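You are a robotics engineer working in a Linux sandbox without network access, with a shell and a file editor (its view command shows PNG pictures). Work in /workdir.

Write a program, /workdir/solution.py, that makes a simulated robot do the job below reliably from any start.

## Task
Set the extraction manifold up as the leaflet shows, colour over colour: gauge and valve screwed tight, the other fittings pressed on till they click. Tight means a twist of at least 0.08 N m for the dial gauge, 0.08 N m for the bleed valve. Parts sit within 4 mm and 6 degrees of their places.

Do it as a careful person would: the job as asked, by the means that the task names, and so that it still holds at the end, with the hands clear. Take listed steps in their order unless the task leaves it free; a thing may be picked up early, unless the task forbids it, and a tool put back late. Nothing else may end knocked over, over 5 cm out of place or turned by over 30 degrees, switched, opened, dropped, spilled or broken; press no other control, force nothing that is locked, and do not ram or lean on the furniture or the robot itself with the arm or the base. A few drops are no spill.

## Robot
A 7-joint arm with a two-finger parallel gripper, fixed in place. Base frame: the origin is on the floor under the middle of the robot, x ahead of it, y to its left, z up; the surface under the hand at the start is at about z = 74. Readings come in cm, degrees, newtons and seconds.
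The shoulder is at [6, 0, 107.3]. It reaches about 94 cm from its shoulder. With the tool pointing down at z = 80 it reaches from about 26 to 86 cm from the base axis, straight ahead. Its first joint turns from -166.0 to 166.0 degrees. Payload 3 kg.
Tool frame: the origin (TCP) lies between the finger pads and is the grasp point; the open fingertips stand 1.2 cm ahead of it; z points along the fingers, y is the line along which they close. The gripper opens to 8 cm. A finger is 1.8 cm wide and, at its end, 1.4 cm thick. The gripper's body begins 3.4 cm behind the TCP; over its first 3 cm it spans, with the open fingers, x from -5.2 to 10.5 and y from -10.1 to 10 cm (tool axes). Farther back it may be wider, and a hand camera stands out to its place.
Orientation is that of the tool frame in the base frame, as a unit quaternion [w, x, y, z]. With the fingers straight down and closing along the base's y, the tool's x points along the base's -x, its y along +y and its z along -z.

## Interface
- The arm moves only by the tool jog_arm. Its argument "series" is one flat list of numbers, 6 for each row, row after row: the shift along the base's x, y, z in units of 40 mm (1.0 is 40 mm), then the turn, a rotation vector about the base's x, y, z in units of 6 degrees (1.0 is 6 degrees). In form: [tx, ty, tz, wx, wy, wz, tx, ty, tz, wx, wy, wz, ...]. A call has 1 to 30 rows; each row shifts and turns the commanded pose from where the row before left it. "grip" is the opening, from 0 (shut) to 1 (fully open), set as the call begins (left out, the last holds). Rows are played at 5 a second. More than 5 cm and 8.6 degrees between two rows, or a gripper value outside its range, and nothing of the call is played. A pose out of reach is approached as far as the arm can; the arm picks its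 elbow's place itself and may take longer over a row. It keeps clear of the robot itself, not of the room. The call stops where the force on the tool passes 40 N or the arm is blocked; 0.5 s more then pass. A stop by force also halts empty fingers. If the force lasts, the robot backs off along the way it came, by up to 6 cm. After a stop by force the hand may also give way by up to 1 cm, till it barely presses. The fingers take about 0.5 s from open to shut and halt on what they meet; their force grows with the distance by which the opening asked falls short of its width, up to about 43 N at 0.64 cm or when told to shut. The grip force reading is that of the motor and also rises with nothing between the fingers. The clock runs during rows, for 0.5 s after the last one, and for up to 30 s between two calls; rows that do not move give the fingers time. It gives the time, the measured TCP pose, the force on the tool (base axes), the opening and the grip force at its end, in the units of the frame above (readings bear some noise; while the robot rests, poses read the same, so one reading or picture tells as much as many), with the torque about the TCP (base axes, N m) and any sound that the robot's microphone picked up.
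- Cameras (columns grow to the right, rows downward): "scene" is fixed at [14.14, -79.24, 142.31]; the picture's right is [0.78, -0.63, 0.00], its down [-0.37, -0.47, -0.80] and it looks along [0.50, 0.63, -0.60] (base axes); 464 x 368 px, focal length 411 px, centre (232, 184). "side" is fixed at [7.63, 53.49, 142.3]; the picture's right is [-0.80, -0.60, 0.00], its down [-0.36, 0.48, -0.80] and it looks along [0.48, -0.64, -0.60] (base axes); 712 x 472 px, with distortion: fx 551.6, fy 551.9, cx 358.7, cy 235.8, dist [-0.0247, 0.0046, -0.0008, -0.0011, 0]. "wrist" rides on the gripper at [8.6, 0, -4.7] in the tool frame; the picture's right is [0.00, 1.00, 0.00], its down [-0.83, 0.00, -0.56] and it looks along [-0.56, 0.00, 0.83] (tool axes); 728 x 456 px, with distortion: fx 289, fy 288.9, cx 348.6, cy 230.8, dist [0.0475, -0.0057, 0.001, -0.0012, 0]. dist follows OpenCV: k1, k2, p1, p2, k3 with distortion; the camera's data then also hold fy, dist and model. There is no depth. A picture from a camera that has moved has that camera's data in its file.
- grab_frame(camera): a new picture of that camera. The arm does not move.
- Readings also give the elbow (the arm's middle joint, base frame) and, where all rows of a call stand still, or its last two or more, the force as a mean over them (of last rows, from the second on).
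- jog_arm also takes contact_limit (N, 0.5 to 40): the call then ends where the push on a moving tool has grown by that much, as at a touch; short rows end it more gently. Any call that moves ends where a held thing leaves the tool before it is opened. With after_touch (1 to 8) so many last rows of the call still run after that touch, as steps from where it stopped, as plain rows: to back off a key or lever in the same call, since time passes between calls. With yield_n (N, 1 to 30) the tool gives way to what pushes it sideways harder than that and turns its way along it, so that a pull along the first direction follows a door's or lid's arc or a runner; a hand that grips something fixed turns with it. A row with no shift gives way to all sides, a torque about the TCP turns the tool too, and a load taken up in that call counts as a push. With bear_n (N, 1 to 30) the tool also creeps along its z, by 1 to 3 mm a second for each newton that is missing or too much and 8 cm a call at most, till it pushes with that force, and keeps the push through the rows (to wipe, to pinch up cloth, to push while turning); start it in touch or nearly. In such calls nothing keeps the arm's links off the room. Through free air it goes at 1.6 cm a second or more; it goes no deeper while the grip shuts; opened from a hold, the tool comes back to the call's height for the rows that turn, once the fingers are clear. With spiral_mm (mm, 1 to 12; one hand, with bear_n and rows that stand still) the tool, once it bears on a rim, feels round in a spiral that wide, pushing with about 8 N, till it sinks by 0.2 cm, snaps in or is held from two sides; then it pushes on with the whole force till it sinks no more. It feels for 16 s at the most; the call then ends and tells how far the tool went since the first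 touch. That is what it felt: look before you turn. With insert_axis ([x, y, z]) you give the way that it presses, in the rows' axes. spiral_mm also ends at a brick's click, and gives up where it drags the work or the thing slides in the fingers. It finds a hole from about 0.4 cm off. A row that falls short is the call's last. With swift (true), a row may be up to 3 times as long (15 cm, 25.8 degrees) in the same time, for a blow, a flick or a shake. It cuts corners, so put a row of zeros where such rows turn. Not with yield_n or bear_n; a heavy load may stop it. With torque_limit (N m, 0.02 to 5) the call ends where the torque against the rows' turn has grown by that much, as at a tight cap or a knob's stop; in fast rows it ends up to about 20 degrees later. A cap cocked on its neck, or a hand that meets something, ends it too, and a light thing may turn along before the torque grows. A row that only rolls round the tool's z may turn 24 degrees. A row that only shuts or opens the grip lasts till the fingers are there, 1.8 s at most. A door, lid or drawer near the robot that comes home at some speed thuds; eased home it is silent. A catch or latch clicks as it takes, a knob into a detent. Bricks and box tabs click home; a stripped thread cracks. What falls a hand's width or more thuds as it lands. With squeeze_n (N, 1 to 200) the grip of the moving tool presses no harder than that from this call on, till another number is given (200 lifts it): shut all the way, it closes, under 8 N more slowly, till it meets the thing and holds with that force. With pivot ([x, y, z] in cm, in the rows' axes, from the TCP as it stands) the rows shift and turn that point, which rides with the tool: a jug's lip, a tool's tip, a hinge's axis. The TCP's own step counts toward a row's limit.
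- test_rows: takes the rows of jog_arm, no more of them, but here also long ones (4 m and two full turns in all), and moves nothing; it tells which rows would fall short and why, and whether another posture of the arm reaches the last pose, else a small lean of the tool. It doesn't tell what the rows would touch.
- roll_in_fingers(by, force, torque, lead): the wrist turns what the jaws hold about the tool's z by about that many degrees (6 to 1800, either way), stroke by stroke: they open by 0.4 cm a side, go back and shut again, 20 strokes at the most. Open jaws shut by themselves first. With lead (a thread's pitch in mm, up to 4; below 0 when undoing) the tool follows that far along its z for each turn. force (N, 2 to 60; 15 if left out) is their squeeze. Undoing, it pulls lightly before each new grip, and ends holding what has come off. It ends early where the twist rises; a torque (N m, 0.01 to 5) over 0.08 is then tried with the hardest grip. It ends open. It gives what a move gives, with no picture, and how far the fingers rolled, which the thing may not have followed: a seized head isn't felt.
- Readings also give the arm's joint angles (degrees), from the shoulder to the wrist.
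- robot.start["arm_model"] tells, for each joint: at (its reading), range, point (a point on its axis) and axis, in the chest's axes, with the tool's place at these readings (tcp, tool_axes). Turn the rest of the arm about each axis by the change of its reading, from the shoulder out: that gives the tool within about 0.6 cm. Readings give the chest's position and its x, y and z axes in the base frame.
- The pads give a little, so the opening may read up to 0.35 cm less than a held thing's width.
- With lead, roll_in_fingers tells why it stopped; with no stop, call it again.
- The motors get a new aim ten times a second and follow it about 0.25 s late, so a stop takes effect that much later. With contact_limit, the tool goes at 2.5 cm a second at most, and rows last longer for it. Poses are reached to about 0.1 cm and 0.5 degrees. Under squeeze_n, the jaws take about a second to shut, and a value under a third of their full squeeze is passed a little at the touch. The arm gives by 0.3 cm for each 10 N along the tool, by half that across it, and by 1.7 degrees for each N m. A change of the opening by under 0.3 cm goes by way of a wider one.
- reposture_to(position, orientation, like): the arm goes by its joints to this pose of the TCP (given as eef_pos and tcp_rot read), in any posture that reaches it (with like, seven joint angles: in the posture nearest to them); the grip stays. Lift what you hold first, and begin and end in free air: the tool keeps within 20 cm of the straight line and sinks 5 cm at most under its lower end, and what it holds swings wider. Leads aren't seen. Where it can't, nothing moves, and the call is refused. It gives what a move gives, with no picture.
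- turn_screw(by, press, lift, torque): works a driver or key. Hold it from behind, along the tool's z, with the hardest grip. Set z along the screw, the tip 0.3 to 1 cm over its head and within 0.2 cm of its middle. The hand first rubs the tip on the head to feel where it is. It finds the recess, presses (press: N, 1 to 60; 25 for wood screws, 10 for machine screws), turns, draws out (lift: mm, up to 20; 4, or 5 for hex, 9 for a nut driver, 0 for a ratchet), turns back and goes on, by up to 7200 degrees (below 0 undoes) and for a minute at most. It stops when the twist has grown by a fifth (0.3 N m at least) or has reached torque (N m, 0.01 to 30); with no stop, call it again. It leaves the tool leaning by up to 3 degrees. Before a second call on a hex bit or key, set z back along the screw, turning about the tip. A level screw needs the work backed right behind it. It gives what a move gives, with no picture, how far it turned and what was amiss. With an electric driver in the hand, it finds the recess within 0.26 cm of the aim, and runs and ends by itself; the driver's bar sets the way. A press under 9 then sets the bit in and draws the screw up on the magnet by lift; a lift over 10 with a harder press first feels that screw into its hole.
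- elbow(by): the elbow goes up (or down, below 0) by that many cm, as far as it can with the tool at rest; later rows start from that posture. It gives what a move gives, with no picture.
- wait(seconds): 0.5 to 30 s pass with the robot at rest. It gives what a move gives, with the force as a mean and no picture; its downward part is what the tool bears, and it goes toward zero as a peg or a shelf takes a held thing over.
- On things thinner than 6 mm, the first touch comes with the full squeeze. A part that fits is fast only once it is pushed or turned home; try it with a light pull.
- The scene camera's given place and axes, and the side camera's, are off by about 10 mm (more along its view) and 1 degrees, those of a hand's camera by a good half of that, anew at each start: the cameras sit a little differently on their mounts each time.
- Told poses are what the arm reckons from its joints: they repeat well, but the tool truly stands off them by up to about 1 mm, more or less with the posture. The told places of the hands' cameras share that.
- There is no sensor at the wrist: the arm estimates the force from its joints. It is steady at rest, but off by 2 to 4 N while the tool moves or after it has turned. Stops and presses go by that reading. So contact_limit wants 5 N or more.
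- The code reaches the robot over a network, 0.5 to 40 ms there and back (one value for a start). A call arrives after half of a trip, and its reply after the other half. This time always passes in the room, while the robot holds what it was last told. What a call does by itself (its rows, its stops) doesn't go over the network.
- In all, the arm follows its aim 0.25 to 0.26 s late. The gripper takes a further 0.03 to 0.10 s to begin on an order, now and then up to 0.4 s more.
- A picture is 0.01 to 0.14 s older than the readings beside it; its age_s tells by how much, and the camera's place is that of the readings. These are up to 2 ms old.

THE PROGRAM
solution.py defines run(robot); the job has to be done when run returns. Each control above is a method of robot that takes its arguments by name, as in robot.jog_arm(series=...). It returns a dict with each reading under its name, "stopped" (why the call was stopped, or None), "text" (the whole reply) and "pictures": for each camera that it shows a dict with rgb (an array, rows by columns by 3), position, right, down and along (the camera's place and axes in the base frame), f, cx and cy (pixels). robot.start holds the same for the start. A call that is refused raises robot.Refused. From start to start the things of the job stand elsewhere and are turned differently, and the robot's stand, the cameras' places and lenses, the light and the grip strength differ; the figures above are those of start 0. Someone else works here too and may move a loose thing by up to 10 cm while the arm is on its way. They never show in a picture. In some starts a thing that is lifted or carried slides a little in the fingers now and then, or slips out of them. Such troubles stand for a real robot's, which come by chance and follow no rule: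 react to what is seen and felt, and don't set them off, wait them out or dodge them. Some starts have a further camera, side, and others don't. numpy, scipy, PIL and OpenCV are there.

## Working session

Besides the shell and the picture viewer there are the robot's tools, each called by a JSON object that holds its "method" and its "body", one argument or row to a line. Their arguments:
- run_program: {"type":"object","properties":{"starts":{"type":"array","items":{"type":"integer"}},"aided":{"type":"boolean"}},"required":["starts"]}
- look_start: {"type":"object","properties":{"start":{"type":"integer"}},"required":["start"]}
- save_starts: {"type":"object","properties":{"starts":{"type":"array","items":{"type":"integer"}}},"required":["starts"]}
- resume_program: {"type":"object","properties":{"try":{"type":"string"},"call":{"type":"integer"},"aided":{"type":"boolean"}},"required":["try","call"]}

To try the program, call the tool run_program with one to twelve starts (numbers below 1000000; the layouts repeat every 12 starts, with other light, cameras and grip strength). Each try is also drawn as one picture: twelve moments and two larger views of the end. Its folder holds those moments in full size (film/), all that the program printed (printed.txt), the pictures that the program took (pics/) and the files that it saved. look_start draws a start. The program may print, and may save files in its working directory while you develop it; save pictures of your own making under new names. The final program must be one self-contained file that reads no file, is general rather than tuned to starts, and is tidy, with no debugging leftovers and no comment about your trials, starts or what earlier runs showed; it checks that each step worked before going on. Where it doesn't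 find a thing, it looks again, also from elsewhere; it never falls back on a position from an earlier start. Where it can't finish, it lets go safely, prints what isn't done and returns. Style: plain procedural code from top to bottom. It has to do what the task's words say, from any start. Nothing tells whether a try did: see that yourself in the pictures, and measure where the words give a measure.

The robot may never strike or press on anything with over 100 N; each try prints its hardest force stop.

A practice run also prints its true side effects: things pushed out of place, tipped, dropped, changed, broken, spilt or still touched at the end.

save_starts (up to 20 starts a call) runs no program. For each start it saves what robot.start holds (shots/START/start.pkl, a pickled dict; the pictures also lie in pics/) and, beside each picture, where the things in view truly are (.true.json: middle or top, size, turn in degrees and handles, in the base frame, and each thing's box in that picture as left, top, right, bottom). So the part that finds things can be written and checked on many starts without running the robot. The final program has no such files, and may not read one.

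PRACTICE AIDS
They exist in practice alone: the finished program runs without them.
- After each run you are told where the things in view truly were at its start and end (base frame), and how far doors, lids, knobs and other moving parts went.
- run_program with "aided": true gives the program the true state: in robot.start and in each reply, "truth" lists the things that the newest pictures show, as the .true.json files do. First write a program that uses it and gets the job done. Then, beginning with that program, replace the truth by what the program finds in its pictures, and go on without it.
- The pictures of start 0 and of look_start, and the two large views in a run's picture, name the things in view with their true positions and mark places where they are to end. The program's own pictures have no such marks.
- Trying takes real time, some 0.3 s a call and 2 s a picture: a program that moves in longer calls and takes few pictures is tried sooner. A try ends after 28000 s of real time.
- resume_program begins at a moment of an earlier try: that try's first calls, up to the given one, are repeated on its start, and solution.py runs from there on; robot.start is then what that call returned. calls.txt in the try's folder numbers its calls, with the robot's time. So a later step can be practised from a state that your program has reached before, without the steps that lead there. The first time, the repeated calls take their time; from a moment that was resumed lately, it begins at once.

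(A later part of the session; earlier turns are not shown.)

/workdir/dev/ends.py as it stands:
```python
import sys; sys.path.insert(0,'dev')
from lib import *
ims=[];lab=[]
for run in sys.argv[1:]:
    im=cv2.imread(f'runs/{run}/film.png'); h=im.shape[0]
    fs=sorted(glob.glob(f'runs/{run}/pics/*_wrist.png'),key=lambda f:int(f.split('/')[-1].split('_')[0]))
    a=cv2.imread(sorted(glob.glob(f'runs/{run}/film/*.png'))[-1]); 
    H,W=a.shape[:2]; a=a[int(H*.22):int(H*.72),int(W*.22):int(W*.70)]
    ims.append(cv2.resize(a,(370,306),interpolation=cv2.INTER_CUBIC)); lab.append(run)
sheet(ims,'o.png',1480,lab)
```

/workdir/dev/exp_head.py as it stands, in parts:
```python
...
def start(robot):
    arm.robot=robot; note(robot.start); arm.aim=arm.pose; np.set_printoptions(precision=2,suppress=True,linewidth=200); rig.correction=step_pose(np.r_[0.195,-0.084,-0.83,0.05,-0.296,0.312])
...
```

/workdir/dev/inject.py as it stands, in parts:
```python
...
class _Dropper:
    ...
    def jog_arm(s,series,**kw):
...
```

{"method": "run_program", "body": {
  "starts": [8000,8001,8002,8003,8004,8005,8006,8007,8008,8009,8010,8011]
}}

```text
start 8000: the program ran to its end; ended at 889 s after 454 calls; force stops 0; side effects: none; picture: runs/076_start8000/film.png
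truly, at the start (base frame, cm): manifold tank middle [61.6, -9.9, 79.7], turned -63.0 degrees; collection rack middle [68.3, 14.1, 78.9], turned -86.0 degrees; tank gasket middle [55.0, 18.2, 74.5], turned -85.0 degrees; manifold lid middle [64.9, -38.8, 77.0], turned -92.0 degrees; red banded tube middle [86.8, 12.7, 78.9], turned -78.0 degrees; yellow banded tube middle [84.9, 21.3, 78.9], turned -78.0 degrees; green banded tube middle [87.7, 8.4, 78.9], turned -78.0 degrees; blue banded tube middle [85.8, 17.0, 78.9], turned -78.0 degrees; dial gauge middle [49.4, -27.2, 77.1], turned -81.0 degrees; bleed valve middle [50.5, -34.9, 76.9], turned -81.0 degrees; hose nipple middle [51.2, -39.3, 77.4], turned -81.0 degrees; port stopper middle [46.5, -44.4, 76.5], turned -81.0 degrees; port stopper middle [51.8, -43.6, 76.5], turned -81.0 degrees; red stopcock middle [44.1, -31.4, 77.2], turned -81.0 degrees; yellow stopcock middle [45.4, -40.1, 77.2], turned -81.0 degrees; green stopcock middle [43.5, -27.1, 77.2], turned -81.0 degrees
truly, at the end (base frame, cm): manifold tank middle [61.6, -9.9, 79.7], turned -63.0 degrees; collection rack middle [61.7, -9.8, 79.9], turned -63.0 degrees; tank gasket middle [61.7, -10.0, 85.3], turned -63.0 degrees; manifold lid middle [61.7, -9.9, 86.3], turned -63.0 degrees; red banded tube middle [57.8, -6.4, 79.7], turned -62.0 degrees; yellow banded tube middle [59.2, -9.3, 79.7], turned -63.0 degrees; green banded tube middle [60.6, -12.0, 79.7], turned -48.0 degrees; blue banded tube middle [62.1, -14.9, 79.7], turned -62.0 degrees; dial gauge middle [60.9, -2.2, 89.0], turned -56.0 degrees; bleed valve middle [65.7, -11.6, 88.8], turned -54.0 degrees; hose nipple middle [68.0, -16.0, 89.3], turned -62.0 degrees; port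 stopper middle [56.2, -3.7, 88.4], turned -152.0 degrees; port stopper middle [63.6, -17.9, 88.4], turned 28.0 degrees; red stopcock middle [57.3, -6.7, 89.1], turned -63.0 degrees; yellow stopcock middle [58.8, -9.6, 89.1], turned -63.0 degrees; green stopcock middle [60.3, -12.4, 89.1], turned -63.0 degrees

start 8001: the program ran to its end; ended at 903 s after 456 calls; force stops 0; side effects: none; picture: runs/076_start8001/film.png
truly, at the start (base frame, cm): manifold tank middle [55.7, -9.8, 79.7], turned -94.0 degrees; collection rack middle [69.9, 9.8, 78.9], turned -90.0 degrees; tank gasket middle [55.3, 15.7, 74.5], turned -88.0 degrees; manifold lid middle [64.7, -39.4, 77.0], turned -86.0 degrees; red banded tube middle [84.2, 15.5, 78.9], turned -88.0 degrees; yellow banded tube middle [83.8, 24.3, 78.9], turned -88.0 degrees; green banded tube middle [84.3, 11.1, 78.9], turned -88.0 degrees; blue banded tube middle [84.0, 19.9, 78.9], turned -88.0 degrees; dial gauge middle [53.6, -27.8, 77.1], turned -108.0 degrees; bleed valve middle [51.1, -35.2, 76.9], turned -108.0 degrees; hose nipple middle [49.7, -39.3, 77.4], turned -108.0 degrees; port stopper middle [43.2, -41.8, 76.5], turned -108.0 degrees; port stopper middle [48.4, -43.5, 76.5], turned -108.0 degrees; red stopcock middle [47.0, -29.2, 77.2], turned -108.0 degrees; yellow stopcock middle [44.2, -37.5, 77.2], turned -108.0 degrees; green stopcock middle [48.3, -25.0, 77.2], turned -108.0 degrees
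truly, at the end (base frame, cm): manifold tank middle [55.7, -9.8, 79.7], turned -94.0 degrees; collection rack middle [55.7, -9.7, 79.9], turned -94.0 degrees; tank gasket middle [55.8, -9.9, 85.3], turned -94.0 degrees; manifold lid middle [55.7, -9.9, 86.3], turned -95.0 degrees; red banded tube middle [54.2, -4.9, 79.7], turned -95.0 degrees; yellow banded tube middle [53.9, -8.0, 79.7], turned -94.0 degrees; green banded tube middle [53.7, -11.1, 79.7], turned -79.0 degrees; blue banded tube middle [53.4, -14.3, 79.7], turned -94.0 degrees; dial gauge middle [59.0, -2.9, 89.0], turned -178.0 degrees; bleed valve middle [58.2, -13.5, 88.8], turned -87.0 degrees; hose nipple middle [57.8, -18.5, 89.3], turned -94.0 degrees; port stopper middle [54.3, -1.7, 88.4], turned 175.0 degrees; port stopper middle [53.0, -17.7, 88.4], turned -95.0 degrees; red stopcock middle [53.6, -4.9, 89.1], turned -95.0 degrees; yellow stopcock middle [53.4, -8.1, 89.1], turned -95.0 degrees; green stopcock middle [53.1, -11.3, 89.1], turned -95.0 degrees

start 8002: the program ran to its end; ended at 1023 s after 505 calls; force stops 0; side effects: none; picture: runs/076_start8002/film.png
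truly, at the start (base frame, cm): manifold tank middle [61.6, -9.6, 79.7], turned -100.0 degrees; collection rack middle [69.9, 13.5, 78.9], turned -91.0 degrees; tank gasket middle [53.9, 15.4, 74.5], turned -92.0 degrees; manifold lid middle [70.2, -35.1, 77.0], turned -85.0 degrees; red banded tube middle [85.3, 12.7, 78.9], turned -118.0 degrees; yellow banded tube middle [89.5, 20.4, 78.9], turned -118.0 degrees; green banded tube middle [83.3, 8.8, 78.9], turned -118.0 degrees; blue banded tube middle [87.4, 16.5, 78.9], turned -118.0 degrees; dial gauge middle [43.5, -16.0, 77.1], turned -68.0 degrees; bleed valve middle [46.5, -23.2, 76.9], turned -68.0 degrees; hose nipple middle [48.2, -27.3, 77.4], turned -68.0 degrees; port stopper middle [44.9, -33.4, 76.5], turned -68.0 degrees; port stopper middle [49.9, -31.3, 76.5], turned -68.0 degrees; red stopcock middle [39.4, -21.4, 77.2], turned -68.0 degrees; yellow stopcock middle [42.8, -29.5, 77.2], turned -68.0 degrees; green stopcock middle [37.8, -17.3, 77.2], turned -68.0 degrees
truly, at the end (base frame, cm): manifold tank middle [61.6, -9.6, 79.7], turned -100.0 degrees; collection rack middle [61.8, -9.5, 79.9], turned -100.0 degrees; tank gasket middle [61.7, -9.7, 85.3], turned -99.0 degrees; manifold lid middle [61.6, -9.6, 86.3], turned -100.0 degrees; red banded tube middle [60.6, -4.6, 79.7], turned -100.0 degrees; yellow banded tube middle [60.0, -7.6, 79.7], turned -140.0 degrees; green banded tube middle [59.6, -10.7, 79.7], turned -99.0 degrees; blue banded tube middle [59.0, -13.9, 79.7], turned -118.0 degrees; dial gauge middle [65.7, -3.0, 89.0], turned -92.0 degrees; bleed valve middle [63.8, -13.4, 88.8], turned -94.0 degrees; hose nipple middle [62.9, -18.4, 89.3], turned -100.0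 degrees; port stopper middle [61.1, -1.4, 88.4], turned 170.0 degrees; port stopper middle [58.3, -17.1, 88.4], turned -100.0 degrees; red stopcock middle [60.1, -4.4, 89.1], turned -101.0 degrees; yellow stopcock middle [59.5, -7.6, 89.1], turned -100.0 degrees; green stopcock middle [59.0, -10.7, 89.1], turned -100.0 degrees
Trouble: the green cartridge did not click.
Trouble: the green cartridge did not click.
Trouble: the green cartridge did not click.

start 8003: the program ran to its end; ended at 895 s after 454 calls; force stops 0; side effects: none; picture: runs/076_start8003/film.png
truly, at the start (base frame, cm): manifold tank middle [62.4, -9.2, 79.7], turned -111.0 degrees; collection rack middle [71.7, 16.7, 78.9], turned -94.0 degrees; tank gasket middle [57.6, 15.9, 74.5], turned -86.0 degrees; manifold lid middle [62.3, -40.4, 77.0], turned -98.0 degrees; red banded tube middle [87.8, 15.3, 78.9], turned -80.0 degrees; yellow banded tube middle [86.3, 23.9, 78.9], turned -80.0 degrees; green banded tube middle [88.6, 10.9, 78.9], turned -80.0 degrees; blue banded tube middle [87.0, 19.6, 78.9], turned -80.0 degrees; dial gauge middle [48.0, -25.0, 77.1], turned -97.0 degrees; bleed valve middle [47.0, -32.7, 76.9], turned -97.0 degrees; hose nipple middle [46.5, -37.1, 77.4], turned -97.0 degrees; port stopper middle [40.7, -40.9, 76.5], turned -97.0 degrees; port stopper middle [46.0, -41.5, 76.5], turned -97.0 degrees; red stopcock middle [41.8, -27.7, 77.2], turned -97.0 degrees; yellow stopcock middle [40.7, -36.4, 77.2], turned -97.0 degrees; green stopcock middle [42.3, -23.3, 77.2], turned -97.0 degrees
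truly, at the end (base frame, cm): manifold tank middle [62.4, -9.2, 79.7], turned -111.0 degrees; collection rack middle [62.6, -9.1, 79.9], turned -111.0 degrees; tank gasket middle [62.4, -9.2, 85.3], turned -111.0 degrees; manifold lid middle [62.5, -9.2, 86.3], turned -111.0 degrees; red banded tube middle [62.5, -4.0, 79.7], turned -110.0 degrees; yellow banded tube middle [61.3, -6.8, 79.7], turned -111.0 degrees; green banded tube middle [60.2, -9.8, 79.7], turned -95.0 degrees; blue banded tube middle [59.0, -12.9, 79.7], turned -111.0 degrees; dial gauge middle [67.7, -3.5, 89.0], turned 167.0 degrees; bleed valve middle [63.9, -13.4, 88.8], turned -105.0 degrees; hose nipple middle [62.1, -18.1, 89.3], turned -109.0 degrees; port stopper middle [63.5, -1.1, 88.4], turned 159.0 degrees; port stopper middle [57.7, -16.0, 88.4], turned -21.0 degrees; red stopcock middle [62.0, -3.9, 89.1], turned -111.0 degrees; yellow stopcock middle [60.8, -6.9, 89.1], turned -111.0 degrees; green stopcock middle [59.7, -9.8, 89.1], turned -111.0 degrees

start 8004: the program ran to its end; ended at 900 s after 457 calls; force stops 0; side effects: none; picture: runs/076_start8004/film.png
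truly, at the start (base frame, cm): manifold tank middle [61.6, -10.0, 79.7], turned -110.0 degrees; collection rack middle [69.9, 18.8, 78.9], turned -88.0 degrees; tank gasket middle [56.4, 15.0, 74.5], turned -99.0 degrees; manifold lid middle [70.5, -36.2, 77.0], turned -108.0 degrees; red banded tube middle [85.6, 14.4, 78.9], turned -101.0 degrees; yellow banded tube middle [87.2, 23.1, 78.9], turned -101.0 degrees; green banded tube middle [84.8, 10.1, 78.9], turned -101.0 degrees; blue banded tube middle [86.4, 18.8, 78.9], turned -101.0 degrees; dial gauge middle [55.3, -33.6, 77.1], turned -113.0 degrees; bleed valve middle [52.3, -40.8, 76.9], turned -113.0 degrees; hose nipple middle [50.6, -44.8, 77.4], turned -113.0 degrees; port stopper middle [43.9, -46.8, 76.5], turned -113.0 degrees; port stopper middle [48.9, -48.9, 76.5], turned -113.0 degrees; red stopcock middle [48.6, -34.5, 77.2], turned -113.0 degrees; yellow stopcock middle [45.2, -42.6, 77.2], turned -113.0 degrees; green stopcock middle [50.3, -30.4, 77.2], turned -113.0 degrees
truly, at the end (base frame, cm): manifold tank middle [61.6, -10.0, 79.7], turned -110.0 degrees; collection rack middle [61.7, -9.9, 79.9], turned -110.0 degrees; tank gasket middle [61.6, -10.1, 85.3], turned -110.0 degrees; manifold lid middle [61.7, -10.1, 86.3], turned -110.0 degrees; red banded tube middle [61.4, -4.8, 79.7], turned -109.0 degrees; yellow banded tube middle [60.5, -7.7, 79.7], turned -110.0 degrees; green banded tube middle [59.3, -10.7, 79.7], turned -92.0 degrees; blue banded tube middle [58.3, -13.8, 79.7], turned -110.0 degrees; dial gauge middle [66.8, -4.3, 89.0], turned -102.0 degrees; bleed valve middle [63.2, -14.3, 88.8], turned -102.0 degrees; hose nipple middle [61.5, -19.0, 89.3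], turned -109.0 degrees; port stopper middle [62.5, -1.9, 88.4], turned 160.0 degrees; port stopper middle [57.1, -17.0, 88.4], turned -110.0 degrees; red stopcock middle [61.0, -4.8, 89.1], turned -109.0 degrees; yellow stopcock middle [60.0, -7.8, 89.1], turned -110.0 degrees; green stopcock middle [58.9, -10.8, 89.1], turned -110.0 degrees

start 8005: the program ran to its end; ended at 953 s after 478 calls; force stops 0; side effects: none; picture: runs/076_start8005/film.png
truly, at the start (base frame, cm): manifold tank middle [54.4, -11.4, 79.7], turned -95.0 degrees; collection rack middle [69.3, 13.5, 78.9], turned -90.0 degrees; tank gasket middle [47.6, 17.5, 74.5], turned -102.0 degrees; manifold lid middle [69.1, -39.1, 77.0], turned -96.0 degrees; red banded tube middle [85.1, 14.2, 78.9], turned -95.0 degrees; yellow banded tube middle [85.9, 23.0, 78.9], turned -95.0 degrees; green banded tube middle [84.7, 9.8, 78.9], turned -95.0 degrees; blue banded tube middle [85.5, 18.6, 78.9], turned -95.0 degrees; dial gauge middle [58.0, -30.1, 77.1], turned -101.0 degrees; bleed valve middle [56.5, -37.8, 76.9], turned -101.0 degrees; hose nipple middle [55.7, -42.1, 77.4], turned -101.0 degrees; port stopper middle [49.5, -45.4, 76.5], turned -101.0 degrees; port stopper middle [54.8, -46.4, 76.5], turned -101.0 degrees; red stopcock middle [51.6, -32.4, 77.2], turned -101.0 degrees; yellow stopcock middle [49.9, -41.0, 77.2], turned -101.0 degrees; green stopcock middle [52.4, -28.1, 77.2], turned -101.0 degrees
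truly, at the end (base frame, cm): manifold tank middle [54.4, -11.4, 79.7], turned -96.0 degrees; collection rack middle [54.6, -11.3, 79.9], turned -96.0 degrees; tank gasket middle [54.4, -11.3, 85.3], turned -96.0 degrees; manifold lid middle [54.5, -11.5, 86.3], turned -96.0 degrees; red banded tube middle [53.1, -6.4, 79.7], turned -97.0 degrees; yellow banded tube middle [52.7, -9.5, 79.7], turned -95.0 degrees; green banded tube middle [52.4, -12.6, 79.7], turned -95.0 degrees; blue banded tube middle [52.1, -15.8, 79.7], turned -95.0 degrees; dial gauge middle [58.0, -4.6, 89.0], turned -179.0 degrees; bleed valve middle [57.0, -15.1, 88.8], turned -89.0 degrees; hose nipple middle [56.5, -20.1, 89.3], turned -95.0 degrees; port stopper middle [53.3, -3.3, 88.4], turned 174.0 degrees; port stopper middle [51.7, -19.2, 88.4], turned -6.0 degrees; red stopcock middle [52.6, -6.4, 89.1], turned -96.0 degrees; yellow stopcock middle [52.3, -9.6, 89.1], turned -96.0 degrees; green stopcock middle [51.9, -12.8, 89.1], turned -96.0 degrees
Trouble: the yellow stopcock slipped out of the fingers.

start 8006: the program ran to its end; ended at 906 s after 460 calls; force stops 0; side effects: none; picture: runs/076_start8006/film.png
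truly, at the start (base frame, cm): manifold tank middle [59.5, -10.9, 79.7], turned -74.0 degrees; collection rack middle [69.2, 14.8, 78.9], turned -90.0 degrees; tank gasket middle [55.1, 19.0, 74.5], turned -102.0 degrees; manifold lid middle [70.8, -39.0, 77.0], turned -94.0 degrees; red banded tube middle [83.9, 11.1, 78.9], turned -84.0 degrees; yellow banded tube middle [83.0, 19.9, 78.9], turned -84.0 degrees; green banded tube middle [84.3, 6.7, 78.9], turned -84.0 degrees; blue banded tube middle [83.4, 15.5, 78.9], turned -84.0 degrees; dial gauge middle [49.2, -28.7, 77.1], turned -71.0 degrees; bleed valve middle [51.7, -36.1, 76.9], turned -71.0 degrees; hose nipple middle [53.1, -40.3, 77.4], turned -71.0 degrees; port stopper middle [49.4, -46.2, 76.5], turned -71.0 degrees; port stopper middle [54.5, -44.4, 76.5], turned -71.0 degrees; red stopcock middle [44.8, -33.8, 77.2], turned -71.0 degrees; yellow stopcock middle [47.6, -42.1, 77.2], turned -71.0 degrees; green stopcock middle [43.4, -29.6, 77.2], turned -71.0 degrees
truly, at the end (base frame, cm): manifold tank middle [59.5, -10.9, 79.7], turned -74.0 degrees; collection rack middle [59.6, -10.8, 79.9], turned -74.0 degrees; tank gasket middle [59.7, -10.9, 85.3], turned -74.0 degrees; manifold lid middle [59.5, -11.0, 86.3], turned -74.0 degrees; red banded tube middle [56.3, -6.8, 79.7], turned -92.0 degrees; yellow banded tube middle [57.3, -9.8, 79.7], turned -74.0 degrees; green banded tube middle [58.1, -12.8, 79.7], turned -33.0 degrees; blue banded tube middle [59.0, -15.9, 79.7], turned -75.0 degrees; dial gauge middle [60.2, -3.3, 89.0], turned -68.0 degrees; bleed valve middle [63.2, -13.5, 88.8], turned -67.0 degrees; hose nipple middle [64.5, -18.3, 89.3], turned -74.0 degrees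; port stopper middle [55.4, -3.8, 88.4], turned -164.0 degrees; port stopper middle [59.8, -19.2, 88.4], turned -74.0 degrees; red stopcock middle [55.9, -7.0, 89.1], turned -74.0 degrees; yellow stopcock middle [56.8, -10.1, 89.1], turned -74.0 degrees; green stopcock middle [57.6, -13.2, 89.1], turned -74.0 degrees

start 8007: the program ran to its end; ended at 905 s after 458 calls; force stops 0; side effects: none; picture: runs/076_start8007/film.png
truly, at the start (base frame, cm): manifold tank middle [59.6, -10.2, 79.7], turned -94.0 degrees; collection rack middle [68.4, 15.3, 78.9], turned -88.0 degrees; tank gasket middle [43.1, 10.3, 74.5], turned -94.0 degrees; manifold lid middle [67.9, -38.8, 77.0], turned -114.0 degrees; red banded tube middle [86.0, 16.8, 78.9], turned -71.0 degrees; yellow banded tube middle [83.1, 25.1, 78.9], turned -71.0 degrees; green banded tube middle [87.5, 12.7, 78.9], turned -71.0 degrees; blue banded tube middle [84.5, 21.0, 78.9], turned -71.0 degrees; dial gauge middle [52.6, -28.2, 77.1], turned -102.0 degrees; bleed valve middle [50.9, -35.8, 76.9], turned -102.0 degrees; hose nipple middle [50.0, -40.1, 77.4], turned -102.0 degrees; port stopper middle [43.8, -43.3, 76.5], turned -102.0 degrees; port stopper middle [49.0, -44.4, 76.5], turned -102.0 degrees; red stopcock middle [46.2, -30.3, 77.2], turned -102.0 degrees; yellow stopcock middle [44.3, -38.9, 77.2], turned -102.0 degrees; green stopcock middle [47.1, -26.0, 77.2], turned -102.0 degrees
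truly, at the end (base frame, cm): manifold tank middle [59.7, -10.2, 79.7], turned -94.0 degrees; collection rack middle [59.8, -10.1, 79.9], turned -94.0 degrees; tank gasket middle [59.7, -10.2, 85.3], turned -94.0 degrees; manifold lid middle [59.7, -10.2, 86.3], turned -94.0 degrees; red banded tube middle [58.2, -5.3, 79.7], turned -97.0 degrees; yellow banded tube middle [57.9, -8.4, 79.7], turned -98.0 degrees; green banded tube middle [57.7, -11.5, 79.7], turned -94.0 degrees; blue banded tube middle [57.5, -14.7, 79.7], turned -94.0 degrees; dial gauge middle [63.1, -3.3, 89.0], turned -176.0 degrees; bleed valve middle [62.2, -13.8, 88.8], turned 133.0 degrees; hose nipple middle [61.9, -18.8, 89.3], turned -94.0 degrees; port stopper middle [58.3, -2.1, 88.4], turned 175.0 degrees; port stopper middle [57.1, -18.1, 88.4], turned -94.0 degrees; red stopcock middle [57.7, -5.3, 89.1], turned -95.0 degrees; yellow stopcock middle [57.4, -8.5, 89.1], turned -94.0 degrees; green stopcock middle [57.2, -11.6, 89.1], turned -95.0 degrees

start 8008: the program ran to its end; ended at 893 s after 456 calls; force stops 0; side effects: none; picture: runs/076_start8008/film.png
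truly, at the start (base frame, cm): manifold tank middle [56.8, -9.4, 79.7], turned -70.0 degrees; collection rack middle [68.5, 17.8, 78.9], turned -93.0 degrees; tank gasket middle [52.9, 16.8, 74.5], turned -73.0 degrees; manifold lid middle [69.6, -37.5, 77.0], turned -117.0 degrees; red banded tube middle [86.1, 16.2, 78.9], turned -77.0 degrees; yellow banded tube middle [84.1, 24.8, 78.9], turned -77.0 degrees; green banded tube middle [87.1, 11.9, 78.9], turned -77.0 degrees; blue banded tube middle [85.1, 20.5, 78.9], turned -77.0 degrees; dial gauge middle [54.9, -29.9, 77.1], turned -103.0 degrees; bleed valve middle [53.1, -37.5, 76.9], turned -103.0 degrees; hose nipple middle [52.1, -41.8, 77.4], turned -103.0 degrees; port stopper middle [45.8, -44.8, 76.5], turned -103.0 degrees; port stopper middle [51.1, -46.1, 76.5], turned -103.0 degrees; red stopcock middle [48.5, -31.9, 77.2], turned -103.0 degrees; yellow stopcock middle [46.4, -40.5, 77.2], turned -103.0 degrees; green stopcock middle [49.5, -27.6, 77.2], turned -103.0 degrees
truly, at the end (base frame, cm): manifold tank middle [56.8, -9.4, 79.7], turned -70.0 degrees; collection rack middle [56.7, -9.3, 79.9], turned -70.0 degrees; tank gasket middle [56.8, -9.4, 85.3], turned -70.0 degrees; manifold lid middle [56.8, -9.5, 86.3], turned -70.0 degrees; red banded tube middle [53.3, -5.5, 79.7], turned -71.0 degrees; yellow banded tube middle [54.3, -8.5, 79.7], turned -70.0 degrees; green banded tube middle [55.3, -11.4, 79.7], turned -69.0 degrees; blue banded tube middle [56.5, -14.6, 79.7], turned -70.0 degrees; dial gauge middle [57.1, -1.8, 89.0], turned -153.0 degrees; bleed valve middle [60.6, -11.8, 88.8], turned -64.0 degrees; hose nipple middle [62.3, -16.5, 89.3], turned -70.0 degrees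; port stopper middle [52.3, -2.7, 88.4], turned -160.0 degrees; port stopper middle [57.7, -17.7, 88.4], turned -71.0 degrees; red stopcock middle [52.9, -5.8, 89.1], turned -70.0 degrees; yellow stopcock middle [54.0, -8.8, 89.1], turned -70.0 degrees; green stopcock middle [55.1, -11.8, 89.1], turned -71.0 degrees

start 8009: the program ran to its end; ended at 484 s after 232 calls; force stops 0; side effects: none; picture: runs/076_start8009/film.png
truly, at the start (base frame, cm): manifold tank middle [58.2, -11.5, 79.7], turned -109.0 degrees; collection rack middle [69.1, 16.1, 78.9], turned -100.0 degrees; tank gasket middle [44.4, 15.9, 74.5], turned -84.0 degrees; manifold lid middle [71.4, -38.6, 77.0], turned -92.0 degrees; red banded tube middle [86.0, 13.3, 78.9], turned -77.0 degrees; yellow banded tube middle [84.0, 21.9, 78.9], turned -77.0 degrees; green banded tube middle [87.0, 9.0, 78.9], turned -77.0 degrees; blue banded tube middle [85.0, 17.6, 78.9], turned -77.0 degrees; dial gauge middle [58.3, -31.2, 77.1], turned -111.0 degrees; bleed valve middle [55.5, -38.5, 76.9], turned -111.0 degrees; hose nipple middle [53.9, -42.6, 77.4], turned -111.0 degrees; port stopper middle [47.3, -44.7, 76.5], turned -111.0 degrees; port stopper middle [52.3, -46.7, 76.5], turned -111.0 degrees; red stopcock middle [51.7, -32.2, 77.2], turned -111.0 degrees; yellow stopcock middle [48.5, -40.4, 77.2], turned -111.0 degrees; green stopcock middle [53.3, -28.2, 77.2], turned -111.0 degrees
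truly, at the end (base frame, cm): manifold tank middle [58.2, -11.5, 79.7], turned -109.0 degrees; collection rack middle [58.3, -11.4, 79.9], turned -109.0 degrees; tank gasket middle [58.1, -11.4, 85.3], turned -109.0 degrees; manifold lid middle [58.1, -11.5, 86.3], turned -109.0 degrees; red banded tube middle [57.9, -6.3, 79.7], turned -108.0 degrees; yellow banded tube middle [56.9, -9.3, 79.7], turned -109.0 degrees; green banded tube middle [55.9, -12.2, 79.7], turned -109.0 degrees; blue banded tube middle [54.8, -15.2, 79.7], turned -109.0 degrees; dial gauge middle [63.2, -5.7, 89.0], turned 167.0 degrees; bleed valve middle [60.2, -15.0, 88.5], turned 142.0 degrees; hose nipple middle [53.9, -42.6, 77.4], turned -111.0 degrees; port stopper middle [47.3, -44.7, 76.5], turned -111.0 degrees; port stopper middle [52.3, -46.7, 76.5], turned -111.0 degrees; red stopcock middle [51.7, -32.2, 77.2], turned -111.0 degrees; yellow stopcock middle [48.5, -40.4, 77.2], turned -111.0 degrees; green stopcock middle [53.3, -28.2, 77.2], turned -111.0 degrees
Trouble: the fingers did not get round the green tube.
Trouble: the valve does not get tight.
Stopped: the valve could not be put in its place. Not done: valve, nipple, left stopper, right stopper, red stopcock, yellow stopcock, green stopcock, blue stopcock, red cartridge, yellow cartridge, green cartridge, blue cartridge.

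start 8010: the program ran to its end; ended at 917 s after 452 calls; force stops 0; side effects: none; picture: runs/076_start8010/film.png
truly, at the start (base frame, cm): manifold tank middle [56.7, -11.1, 79.7], turned -62.0 degrees; collection rack middle [67.9, 16.4, 78.9], turned -90.0 degrees; tank gasket middle [50.4, 18.9, 74.5], turned -90.0 degrees; manifold lid middle [74.3, -34.6, 77.0], turned -89.0 degrees; red banded tube middle [85.3, 16.8, 78.9], turned -80.0 degrees; yellow banded tube middle [83.7, 25.4, 78.9], turned -80.0 degrees; green banded tube middle [86.0, 12.4, 78.9], turned -80.0 degrees; blue banded tube middle [84.5, 21.1, 78.9], turned -80.0 degrees; dial gauge middle [59.4, -32.6, 77.1], turned -89.0 degrees; bleed valve middle [59.5, -40.4, 76.9], turned -89.0 degrees; hose nipple middle [59.6, -44.8, 77.4], turned -89.0 degrees; port stopper middle [54.3, -49.3, 76.5], turned -89.0 degrees; port stopper middle [59.7, -49.2, 76.5], turned -89.0 degrees; red stopcock middle [53.6, -36.1, 77.2], turned -89.0 degrees; yellow stopcock middle [53.8, -44.9, 77.2], turned -89.0 degrees; green stopcock middle [53.6, -31.7, 77.2], turned -89.0 degrees
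truly, at the end (base frame, cm): manifold tank middle [56.7, -11.1, 79.7], turned -62.0 degrees; collection rack middle [56.8, -10.9, 79.9], turned -62.0 degrees; tank gasket middle [56.7, -11.0, 85.3], turned -62.0 degrees; manifold lid middle [56.8, -11.1, 86.3], turned -62.0 degrees; red banded tube middle [52.8, -7.7, 79.7], turned -68.0 degrees; yellow banded tube middle [54.3, -10.5, 79.7], turned -61.0 degrees; green banded tube middle [55.8, -13.2, 79.7], turned -19.0 degrees; blue banded tube middle [57.2, -16.0, 79.7], turned -63.0 degrees; dial gauge middle [55.9, -3.4, 89.0], turned -144.0 degrees; bleed valve middle [60.9, -12.8, 88.8], turned -56.0 degrees; hose nipple middle [63.2, -17.2, 89.3], turned -62.0 degrees; port stopper middle [51.2, -5.0, 88.4], turned -152.0 degrees; port stopper middle [58.8, -19.1, 88.4], turned -62.0 degrees; red stopcock middle [52.4, -8.0, 89.1], turned -62.0 degrees; yellow stopcock middle [53.9, -10.8, 89.1], turned -62.0 degrees; green stopcock middle [55.4, -13.7, 89.1], turned -62.0 degrees

start 8011: the program ran to its end; ended at 898 s after 454 calls; force stops 0; side effects: none; picture: runs/076_start8011/film.png
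truly, at the start (base frame, cm): manifold tank middle [55.8, -10.0, 79.7], turned -110.0 degrees; collection rack middle [69.5, 16.3, 78.9], turned -82.0 degrees; tank gasket middle [56.7, 14.4, 74.5], turned -92.0 degrees; manifold lid middle [71.9, -28.9, 77.0], turned -92.0 degrees; red banded tube middle [85.0, 15.0, 78.9], turned -97.0 degrees; yellow banded tube middle [86.1, 23.8, 78.9], turned -97.0 degrees; green banded tube middle [84.5, 10.7, 78.9], turned -97.0 degrees; blue banded tube middle [85.6, 19.4, 78.9], turned -97.0 degrees; dial gauge middle [54.5, -31.8, 77.1], turned -88.0 degrees; bleed valve middle [54.7, -39.6, 76.9], turned -88.0 degrees; hose nipple middle [54.9, -44.0, 77.4], turned -88.0 degrees; port stopper middle [49.6, -48.6, 76.5], turned -88.0 degrees; port stopper middle [55.0, -48.4, 76.5], turned -88.0 degrees; red stopcock middle [48.8, -35.4, 77.2], turned -88.0 degrees; yellow stopcock middle [49.0, -44.2, 77.2], turned -88.0 degrees; green stopcock middle [48.6, -31.0, 77.2], turned -88.0 degrees
truly, at the end (base frame, cm): manifold tank middle [55.9, -10.0, 79.7], turned -110.0 degrees; collection rack middle [56.0, -10.0, 79.9], turned -110.0 degrees; tank gasket middle [55.9, -10.0, 85.3], turned -110.0 degrees; manifold lid middle [55.9, -10.1, 86.3], turned -110.0 degrees; red banded tube middle [55.8, -4.9, 79.7], turned -92.0 degrees; yellow banded tube middle [54.8, -7.7, 79.7], turned -130.0 degrees; green banded tube middle [53.6, -10.7, 79.7], turned -67.0 degrees; blue banded tube middle [52.6, -13.7, 79.7], turned -110.0 degrees; dial gauge middle [61.0, -4.3, 89.0], turned 167.0 degrees; bleed valve middle [57.4, -14.3, 88.8], turned -103.0 degrees; hose nipple middle [55.7, -19.0, 89.3], turned -110.0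 degrees; port stopper middle [56.7, -1.9, 88.4], turned 160.0 degrees; port stopper middle [51.3, -17.0, 88.4], turned -20.0 degrees; red stopcock middle [55.3, -4.8, 89.1], turned -110.0 degrees; yellow stopcock middle [54.2, -7.8, 89.1], turned -109.0 degrees; green stopcock middle [53.1, -10.8, 89.1], turned -109.0 degrees
```

```bash
cd /workdir; tail -45 runs/076_start8009/calls.txt | tr '\n' ';'; python3 - <<'E'
import cv2,numpy as np,glob
fs=sorted(glob.glob('runs/076_start8009/pics/*_wrist.png'),key=lambda f:int(f.split('/')[-1].split('_')[0]))[-6:]
ims=[]
for f in fs:
    im=cv2.imread(f)[::-1,::-1]; im=np.ascontiguousarray(im[0:330,160:600]); im=cv2.resize(im,None,fx=1.25,fy=1.25); cv2.putText(im,f.split('/')[-1],(5,20),0,0.7,(0,255,255),2); ims.append(im)
cv2.imwrite('o3.png',np.vstack([np.hstack(ims[i:i+3]) for i in (0,3)]))
E
python3 dev/ends.py $(ls runs | grep '^076_')
```

```text
188 306.4 s jog_arm;189 306.4 s grab_frame;190 308.4 s jog_arm;191 311.1 s jog_arm;192 312.9 s jog_arm;193 314.1 s jog_arm;194 314.1 s grab_frame;195 315.3 s jog_arm;196 319.7 s jog_arm;197 319.7 s grab_frame;198 321.7 s jog_arm;199 321.8 s grab_frame;200 323.1 s jog_arm;201 325.1 s jog_arm;202 394.2 s roll_in_fingers;203 419.5 s roll_in_fingers;204 420.8 s jog_arm;205 420.8 s grab_frame;206 423.8 s jog_arm;207 424.7 s jog_arm;208 424.7 s grab_frame;209 430.9 s jog_arm;210 430.9 s grab_frame;211 433.0 s jog_arm;212 435.8 s jog_arm;213 437.6 s jog_arm;214 438.7 s jog_arm;215 438.7 s grab_frame;216 440.0 s jog_arm;217 443.5 s jog_arm;218 443.5 s grab_frame;219 447.0 s jog_arm;220 447.0 s grab_frame;221 448.4 s jog_arm;222 450.3 s jog_arm;223 451.3 s jog_arm;224 453.2 s jog_arm;225 454.2 s jog_arm;226 455.7 s jog_arm;227 456.7 s jog_arm;228 458.6 s jog_arm;229 480.6 s roll_in_fingers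;230 482.0 s jog_arm;231 482.0 s grab_frame;232 484.2 s jog_arm;
```

View /workdir/o3.png

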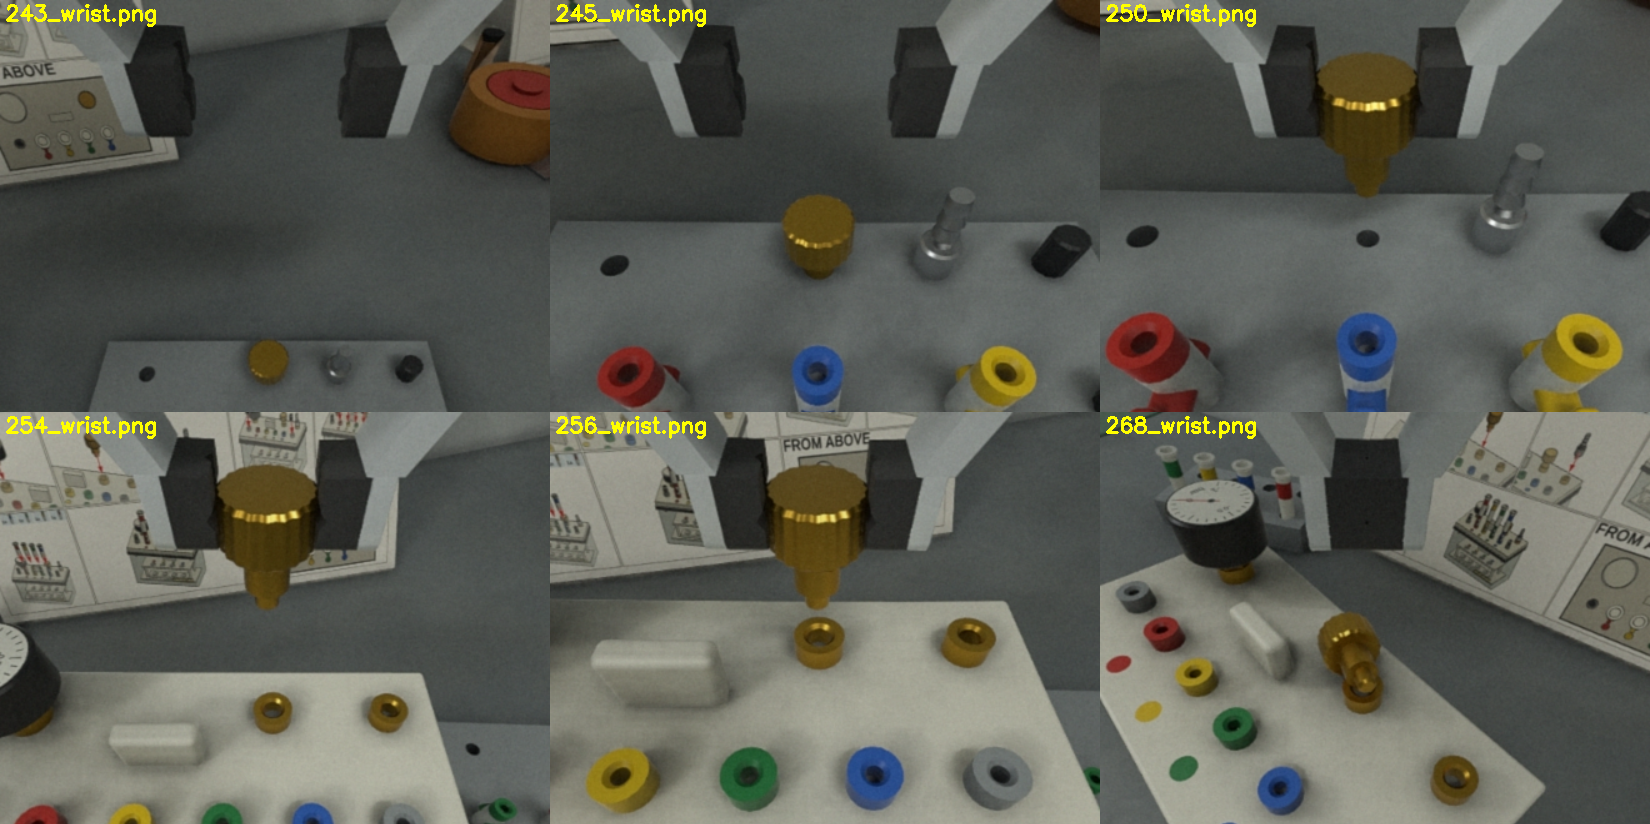

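View /workdir/o.png

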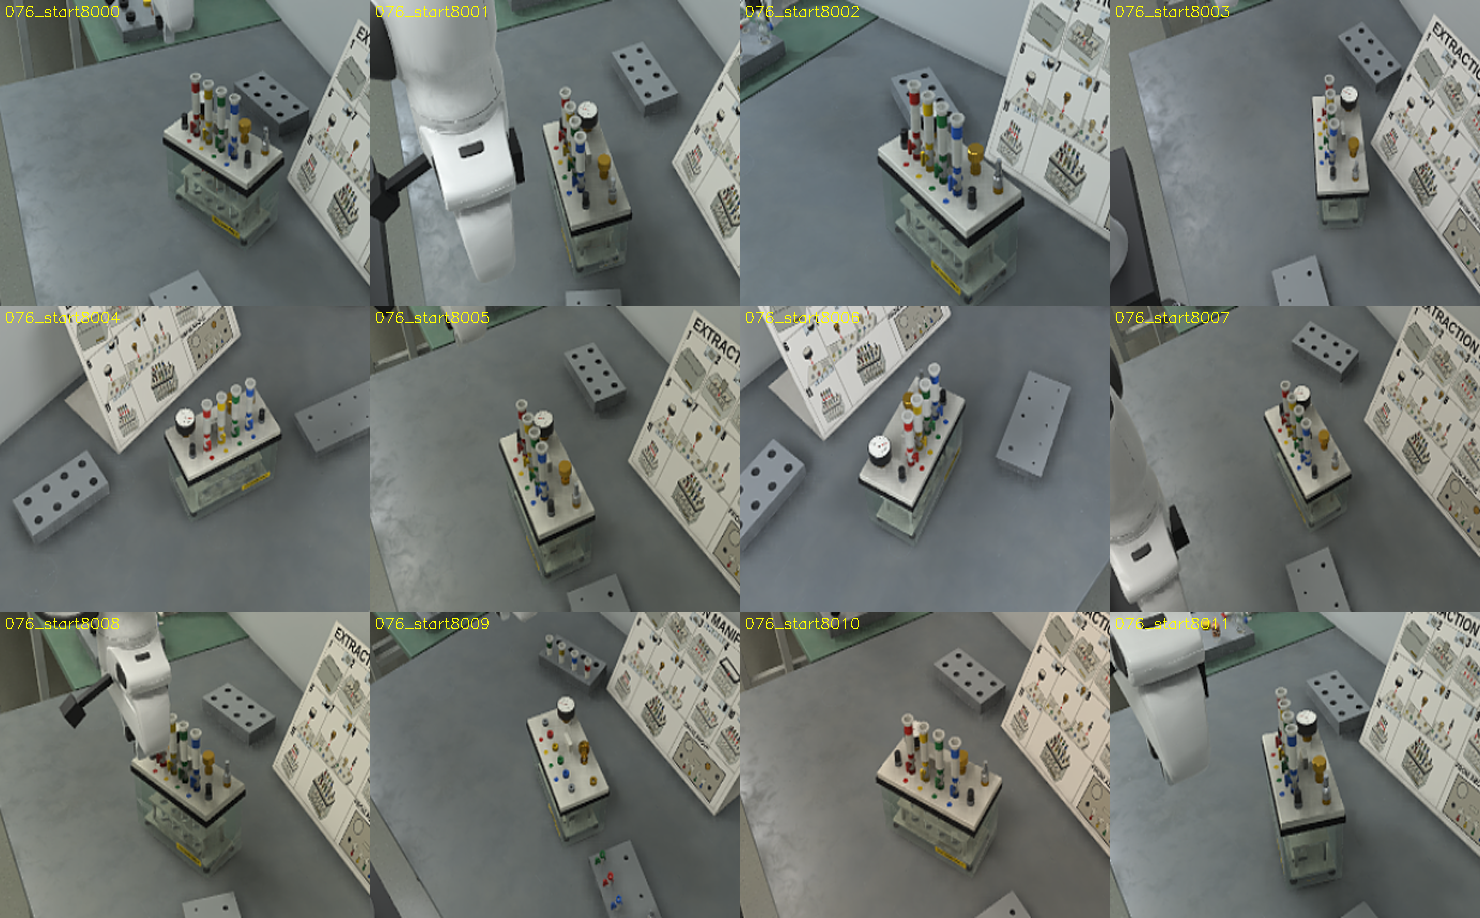

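```bash
cd /workdir && cat > solution.py <<'E'
def show(robot,r,tag):
    g=robot.grab_frame(camera='wrist')
    print(tag,r['eef_pos'],r['tcp_rot'],'F',r['contact_force'],'w',r['grip_width'],r.get('stopped'))
    for t in g.get('truth',[]):
        if t['name'] in('bleed valve','manifold lid'): print('    ',t['name'],t['centre'],t['yaw'],t.get('tilt'))
def run(robot):
    show(robot,robot.start,'start')
    z0=robot.start['eef_pos'][2]
    r=robot.jog_arm(series=[0,0,-0.05,0,0,0]*6+[0]*6,contact_limit=8); show(robot,r,'sink')
    for k in range(3):
        r=robot.jog_arm(series=[0,0,-0.025,0,0,0]+[0]*12,contact_limit=12); show(robot,r,'more')
E
```

```text
(no output)
```

{"method": "resume_program", "body": {
  "try": "076_start8009",
  "call": 221,
  "aided": true
}}

```text
start 8009: the program ran to its end; ended at 454 s after 9 calls; force stops 0; side effects: spe valve is still touched; picture: runs/077_start8009/film.png
truly, at the start (base frame, cm): manifold tank middle [58.2, -11.5, 79.7], turned -109.0 degrees; collection rack middle [69.1, 16.1, 78.9], turned -100.0 degrees; tank gasket middle [44.4, 15.9, 74.5], turned -84.0 degrees; manifold lid middle [71.4, -38.6, 77.0], turned -92.0 degrees; red banded tube middle [86.0, 13.3, 78.9], turned -77.0 degrees; yellow banded tube middle [84.0, 21.9, 78.9], turned -77.0 degrees; green banded tube middle [87.0, 9.0, 78.9], turned -77.0 degrees; blue banded tube middle [85.0, 17.6, 78.9], turned -77.0 degrees; dial gauge middle [58.3, -31.2, 77.1], turned -111.0 degrees; bleed valve middle [55.5, -38.5, 76.9], turned -111.0 degrees; hose nipple middle [53.9, -42.6, 77.4], turned -111.0 degrees; port stopper middle [47.3, -44.7, 76.5], turned -111.0 degrees; port stopper middle [52.3, -46.7,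 76.5], turned -111.0 degrees; red stopcock middle [51.7, -32.2, 77.2], turned -111.0 degrees; yellow stopcock middle [48.5, -40.4, 77.2], turned -111.0 degrees; green stopcock middle [53.3, -28.2, 77.2], turned -111.0 degrees
truly, at the end (base frame, cm): manifold tank middle [58.2, -11.5, 79.7], turned -109.0 degrees; collection rack middle [58.3, -11.4, 79.9], turned -109.0 degrees; tank gasket middle [58.1, -11.4, 85.3], turned -109.0 degrees; manifold lid middle [58.2, -11.6, 86.3], turned -109.0 degrees; red banded tube middle [57.9, -6.3, 79.7], turned -108.0 degrees; yellow banded tube middle [56.9, -9.3, 79.7], turned -109.0 degrees; green banded tube middle [55.9, -12.2, 79.7], turned -109.0 degrees; blue banded tube middle [54.8, -15.2, 79.7], turned -109.0 degrees; dial gauge middle [63.2, -5.7, 89.0], turned 167.0 degrees; bleed valve middle [59.8, -15.6, 89.1], turned -109.0 degrees; hose nipple middle [53.9, -42.6, 77.4], turned -111.0 degrees; port stopper middle [47.3, -44.7, 76.5], turned -111.0 degrees; port stopper middle [52.3, -46.7, 76.5], turned -111.0 degrees; red stopcock middle [51.7, -32.2, 77.2], turned -111.0 degrees; yellow stopcock middle [48.5, -40.4, 77.2], turned -111.0 degrees; green stopcock middle [53.3, -28.2, 77.2], turned -111.0 degrees
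start [59.66, -15.61, 91.77] [0.001, 0.168, 0.986, -0.001] F [1.4, -0.5, 0.2] w 2.29 None
     manifold lid [58.1, -11.5, 86.3] -109.0 0
     bleed valve [59.7, -15.7, 90.0] -110.0 0
sink [59.65, -15.62, 91.01] [0.0, 0.168, 0.986, -0.002] F [0.1, 0.4, -4.0] w 2.29 stopped in row 6: the force on the tool changed by as much as was asked; the commanded pose now lies on the row's line, as far along as the tool got
     manifold lid [58.2, -11.6, 86.4] -109.0 1
     bleed valve [59.7, -15.7, 89.3] -109.0 1
more [59.72, -15.55, 91.15] [0.001, 0.168, 0.986, -0.001] F [0.3, -0.7, -0.3] w 2.29 None
     manifold lid [58.2, -11.6, 86.3] -109.0 0
     bleed valve [59.8, -15.6, 89.4] -109.0 1
more [59.68, -15.59, 90.97] [0.001, 0.168, 0.986, -0.001] F [0.0, 0.5, 0.6] w 2.29 None
     manifold lid [58.2, -11.6, 86.3] -109.0 0
     bleed valve [59.8, -15.6, 89.2] -109.0 1
more [59.72, -15.59, 90.9] [0.001, 0.168, 0.986, -0.001] F [0.3, 0.2, 0.7] w 2.29 None
     manifold lid [58.2, -11.6, 86.3] -109.0 0
     bleed valve [59.8, -15.6, 89.1] -109.0 0
```

```bash
cd /workdir && cp dev/solution_076.py solution.py; for f in runs/0[3-6]*/log.txt; do awk -v f=$f '/ mount /{m=$3} /sink/{ if(m=="valve"||m=="gauge") print f, m, $0} /in_place fit (valve|gauge)/{print f,$0}' $f; done > /tmp/sinks.txt; grep " valve .*sink" /tmp/sinks.txt | awk '{print $5}' | sort -n | tr '\n' ' '; echo; grep " gauge .*sink" /tmp/sinks.txt | awk '{print $5}' | sort -n | tr '\n' ' '; echo; grep "in_place fit valve" /tmp/sinks.txt | awk '{print $6}' | sort -n | tr '\n' ' '; echo;  grep "in_place fit gauge" /tmp/sinks.txt | awk '{print $6}' | sort -n | tr '\n' ' '; grep -h "roll_in" runs/059_start300[01]/log.txt | cut -c1-300
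```

```text
0.1 0.19 0.22 0.23 0.24 0.25 0.25 0.28 0.28 0.29 0.29 0.29 0.29 0.3 0.3 0.3 0.31 0.31 0.31 0.32 0.32 0.32 0.32 0.32 0.32 0.32 0.33 0.33 0.34 0.34 0.34 0.34 0.34 0.35 0.35 0.35 0.35 0.35 0.36 0.36 0.36 0.36 0.36 0.36 0.36 0.37 0.37 0.37 0.38 0.38 0.38 0.39 0.39 0.4 0.4 0.43 0.43 0.43 0.44 0.47 0.49 0.51 0.54 0.55 0.56 0.61 0.62 0.64 0.69 0.75 0.76 0.79 0.8 0.82 0.82 0.83 0.83 0.83 0.84 0.85 0.85 0.86 0.9 1.0 1.01 1.01 1.02 1.03 
sink 0.33 0.33 0.34 0.34 0.34 0.35 0.35 0.35 0.35 0.35 0.35 0.35 0.36 0.36 0.36 0.36 0.36 0.37 0.37 0.37 0.37 0.37 0.37 0.37 0.38 0.38 0.38 0.39 0.39 0.39 0.39 0.39 0.39 0.39 0.39 0.39 0.4 0.4 0.4 0.4 0.4 0.4 0.4 0.4 0.41 0.41 0.41 0.41 0.42 0.42 0.42 0.42 0.45 0.46 0.46 0.49 0.56 0.58 0.58 0.59 0.6 0.61 0.61 0.61 0.61 0.61 0.63 0.64 0.66 0.66 0.76 0.77 0.77 0.78 0.79 0.88 
0.00 0.00 0.47 0.60 0.63 0.64 0.66 0.69 0.70 0.71 0.74 0.77 0.78 0.78 0.78 0.79 0.82 0.83 0.85 0.85 0.86 0.87 0.87 0.87 0.88 0.88 0.88 0.88 0.90 0.91 0.91 0.91 0.92 0.92 0.92 0.92 0.92 0.92 0.93 0.94 0.94 0.94 0.95 0.95 0.95 0.95 0.95 0.96 0.96 0.96 0.97 0.97 1.00 1.00 1.00 
0.78 0.79 0.83 0.84 0.86 0.87 0.87 0.87 0.88 0.88 0.88 0.88 0.88 0.89 0.89 0.89 0.89 0.89 0.89 0.89 0.90 0.90 0.90 0.90 0.91 0.91 0.91 0.91 0.91 0.91 0.91 0.92 0.92 0.93 0.93 0.93 0.93 0.93 0.94 0.94 0.95 0.95 0.95 0.96 0.96 0.96 0.98 0.98 0.98 0.98 1.00 1.00 1.00 1.00 1.00 [194|361]    roll_in_fingers None [] F [-2.6, 0.0, -3.7] w 6.18 ['fingers rolled: 1020.0']
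[195|385]    roll_in_fingers the twist at the wrist rose to the torque asked for [] F [2.8, 1.4, 2.6] w 6.24 ['fingers rolled: 42.0']
[214|473]    roll_in_fingers None [] F [-3.6, -1.8, -3.6] w 3.63 ['fingers rolled: 1030.0']
[215|495]    roll_in_fingers the twist at the wrist rose to the torque asked for [] F [2.5, -0.9, 3.3] w 3.71 ['fingers rolled: 32.0']
[195|361]    roll_in_fingers None [] F [2.8, -1.6, -2.3] w 6.14 ['fingers rolled: 1000.0']
[196|385]    roll_in_fingers the twist at the wrist rose to the torque asked for [] F [0.2, 0.7, 0.5] w 6.14 ['fingers rolled: 64.0']
[215|474]    roll_in_fingers None [] F [2.0, -0.8, -2.0] w 3.62 ['fingers rolled: 1050.0']
[216|494]    roll_in_fingers the twist at the wrist rose to the torque asked for [] F [-0.7, 0.7, 0.5] w 3.71 ['fingers rolled: 12.0']
```

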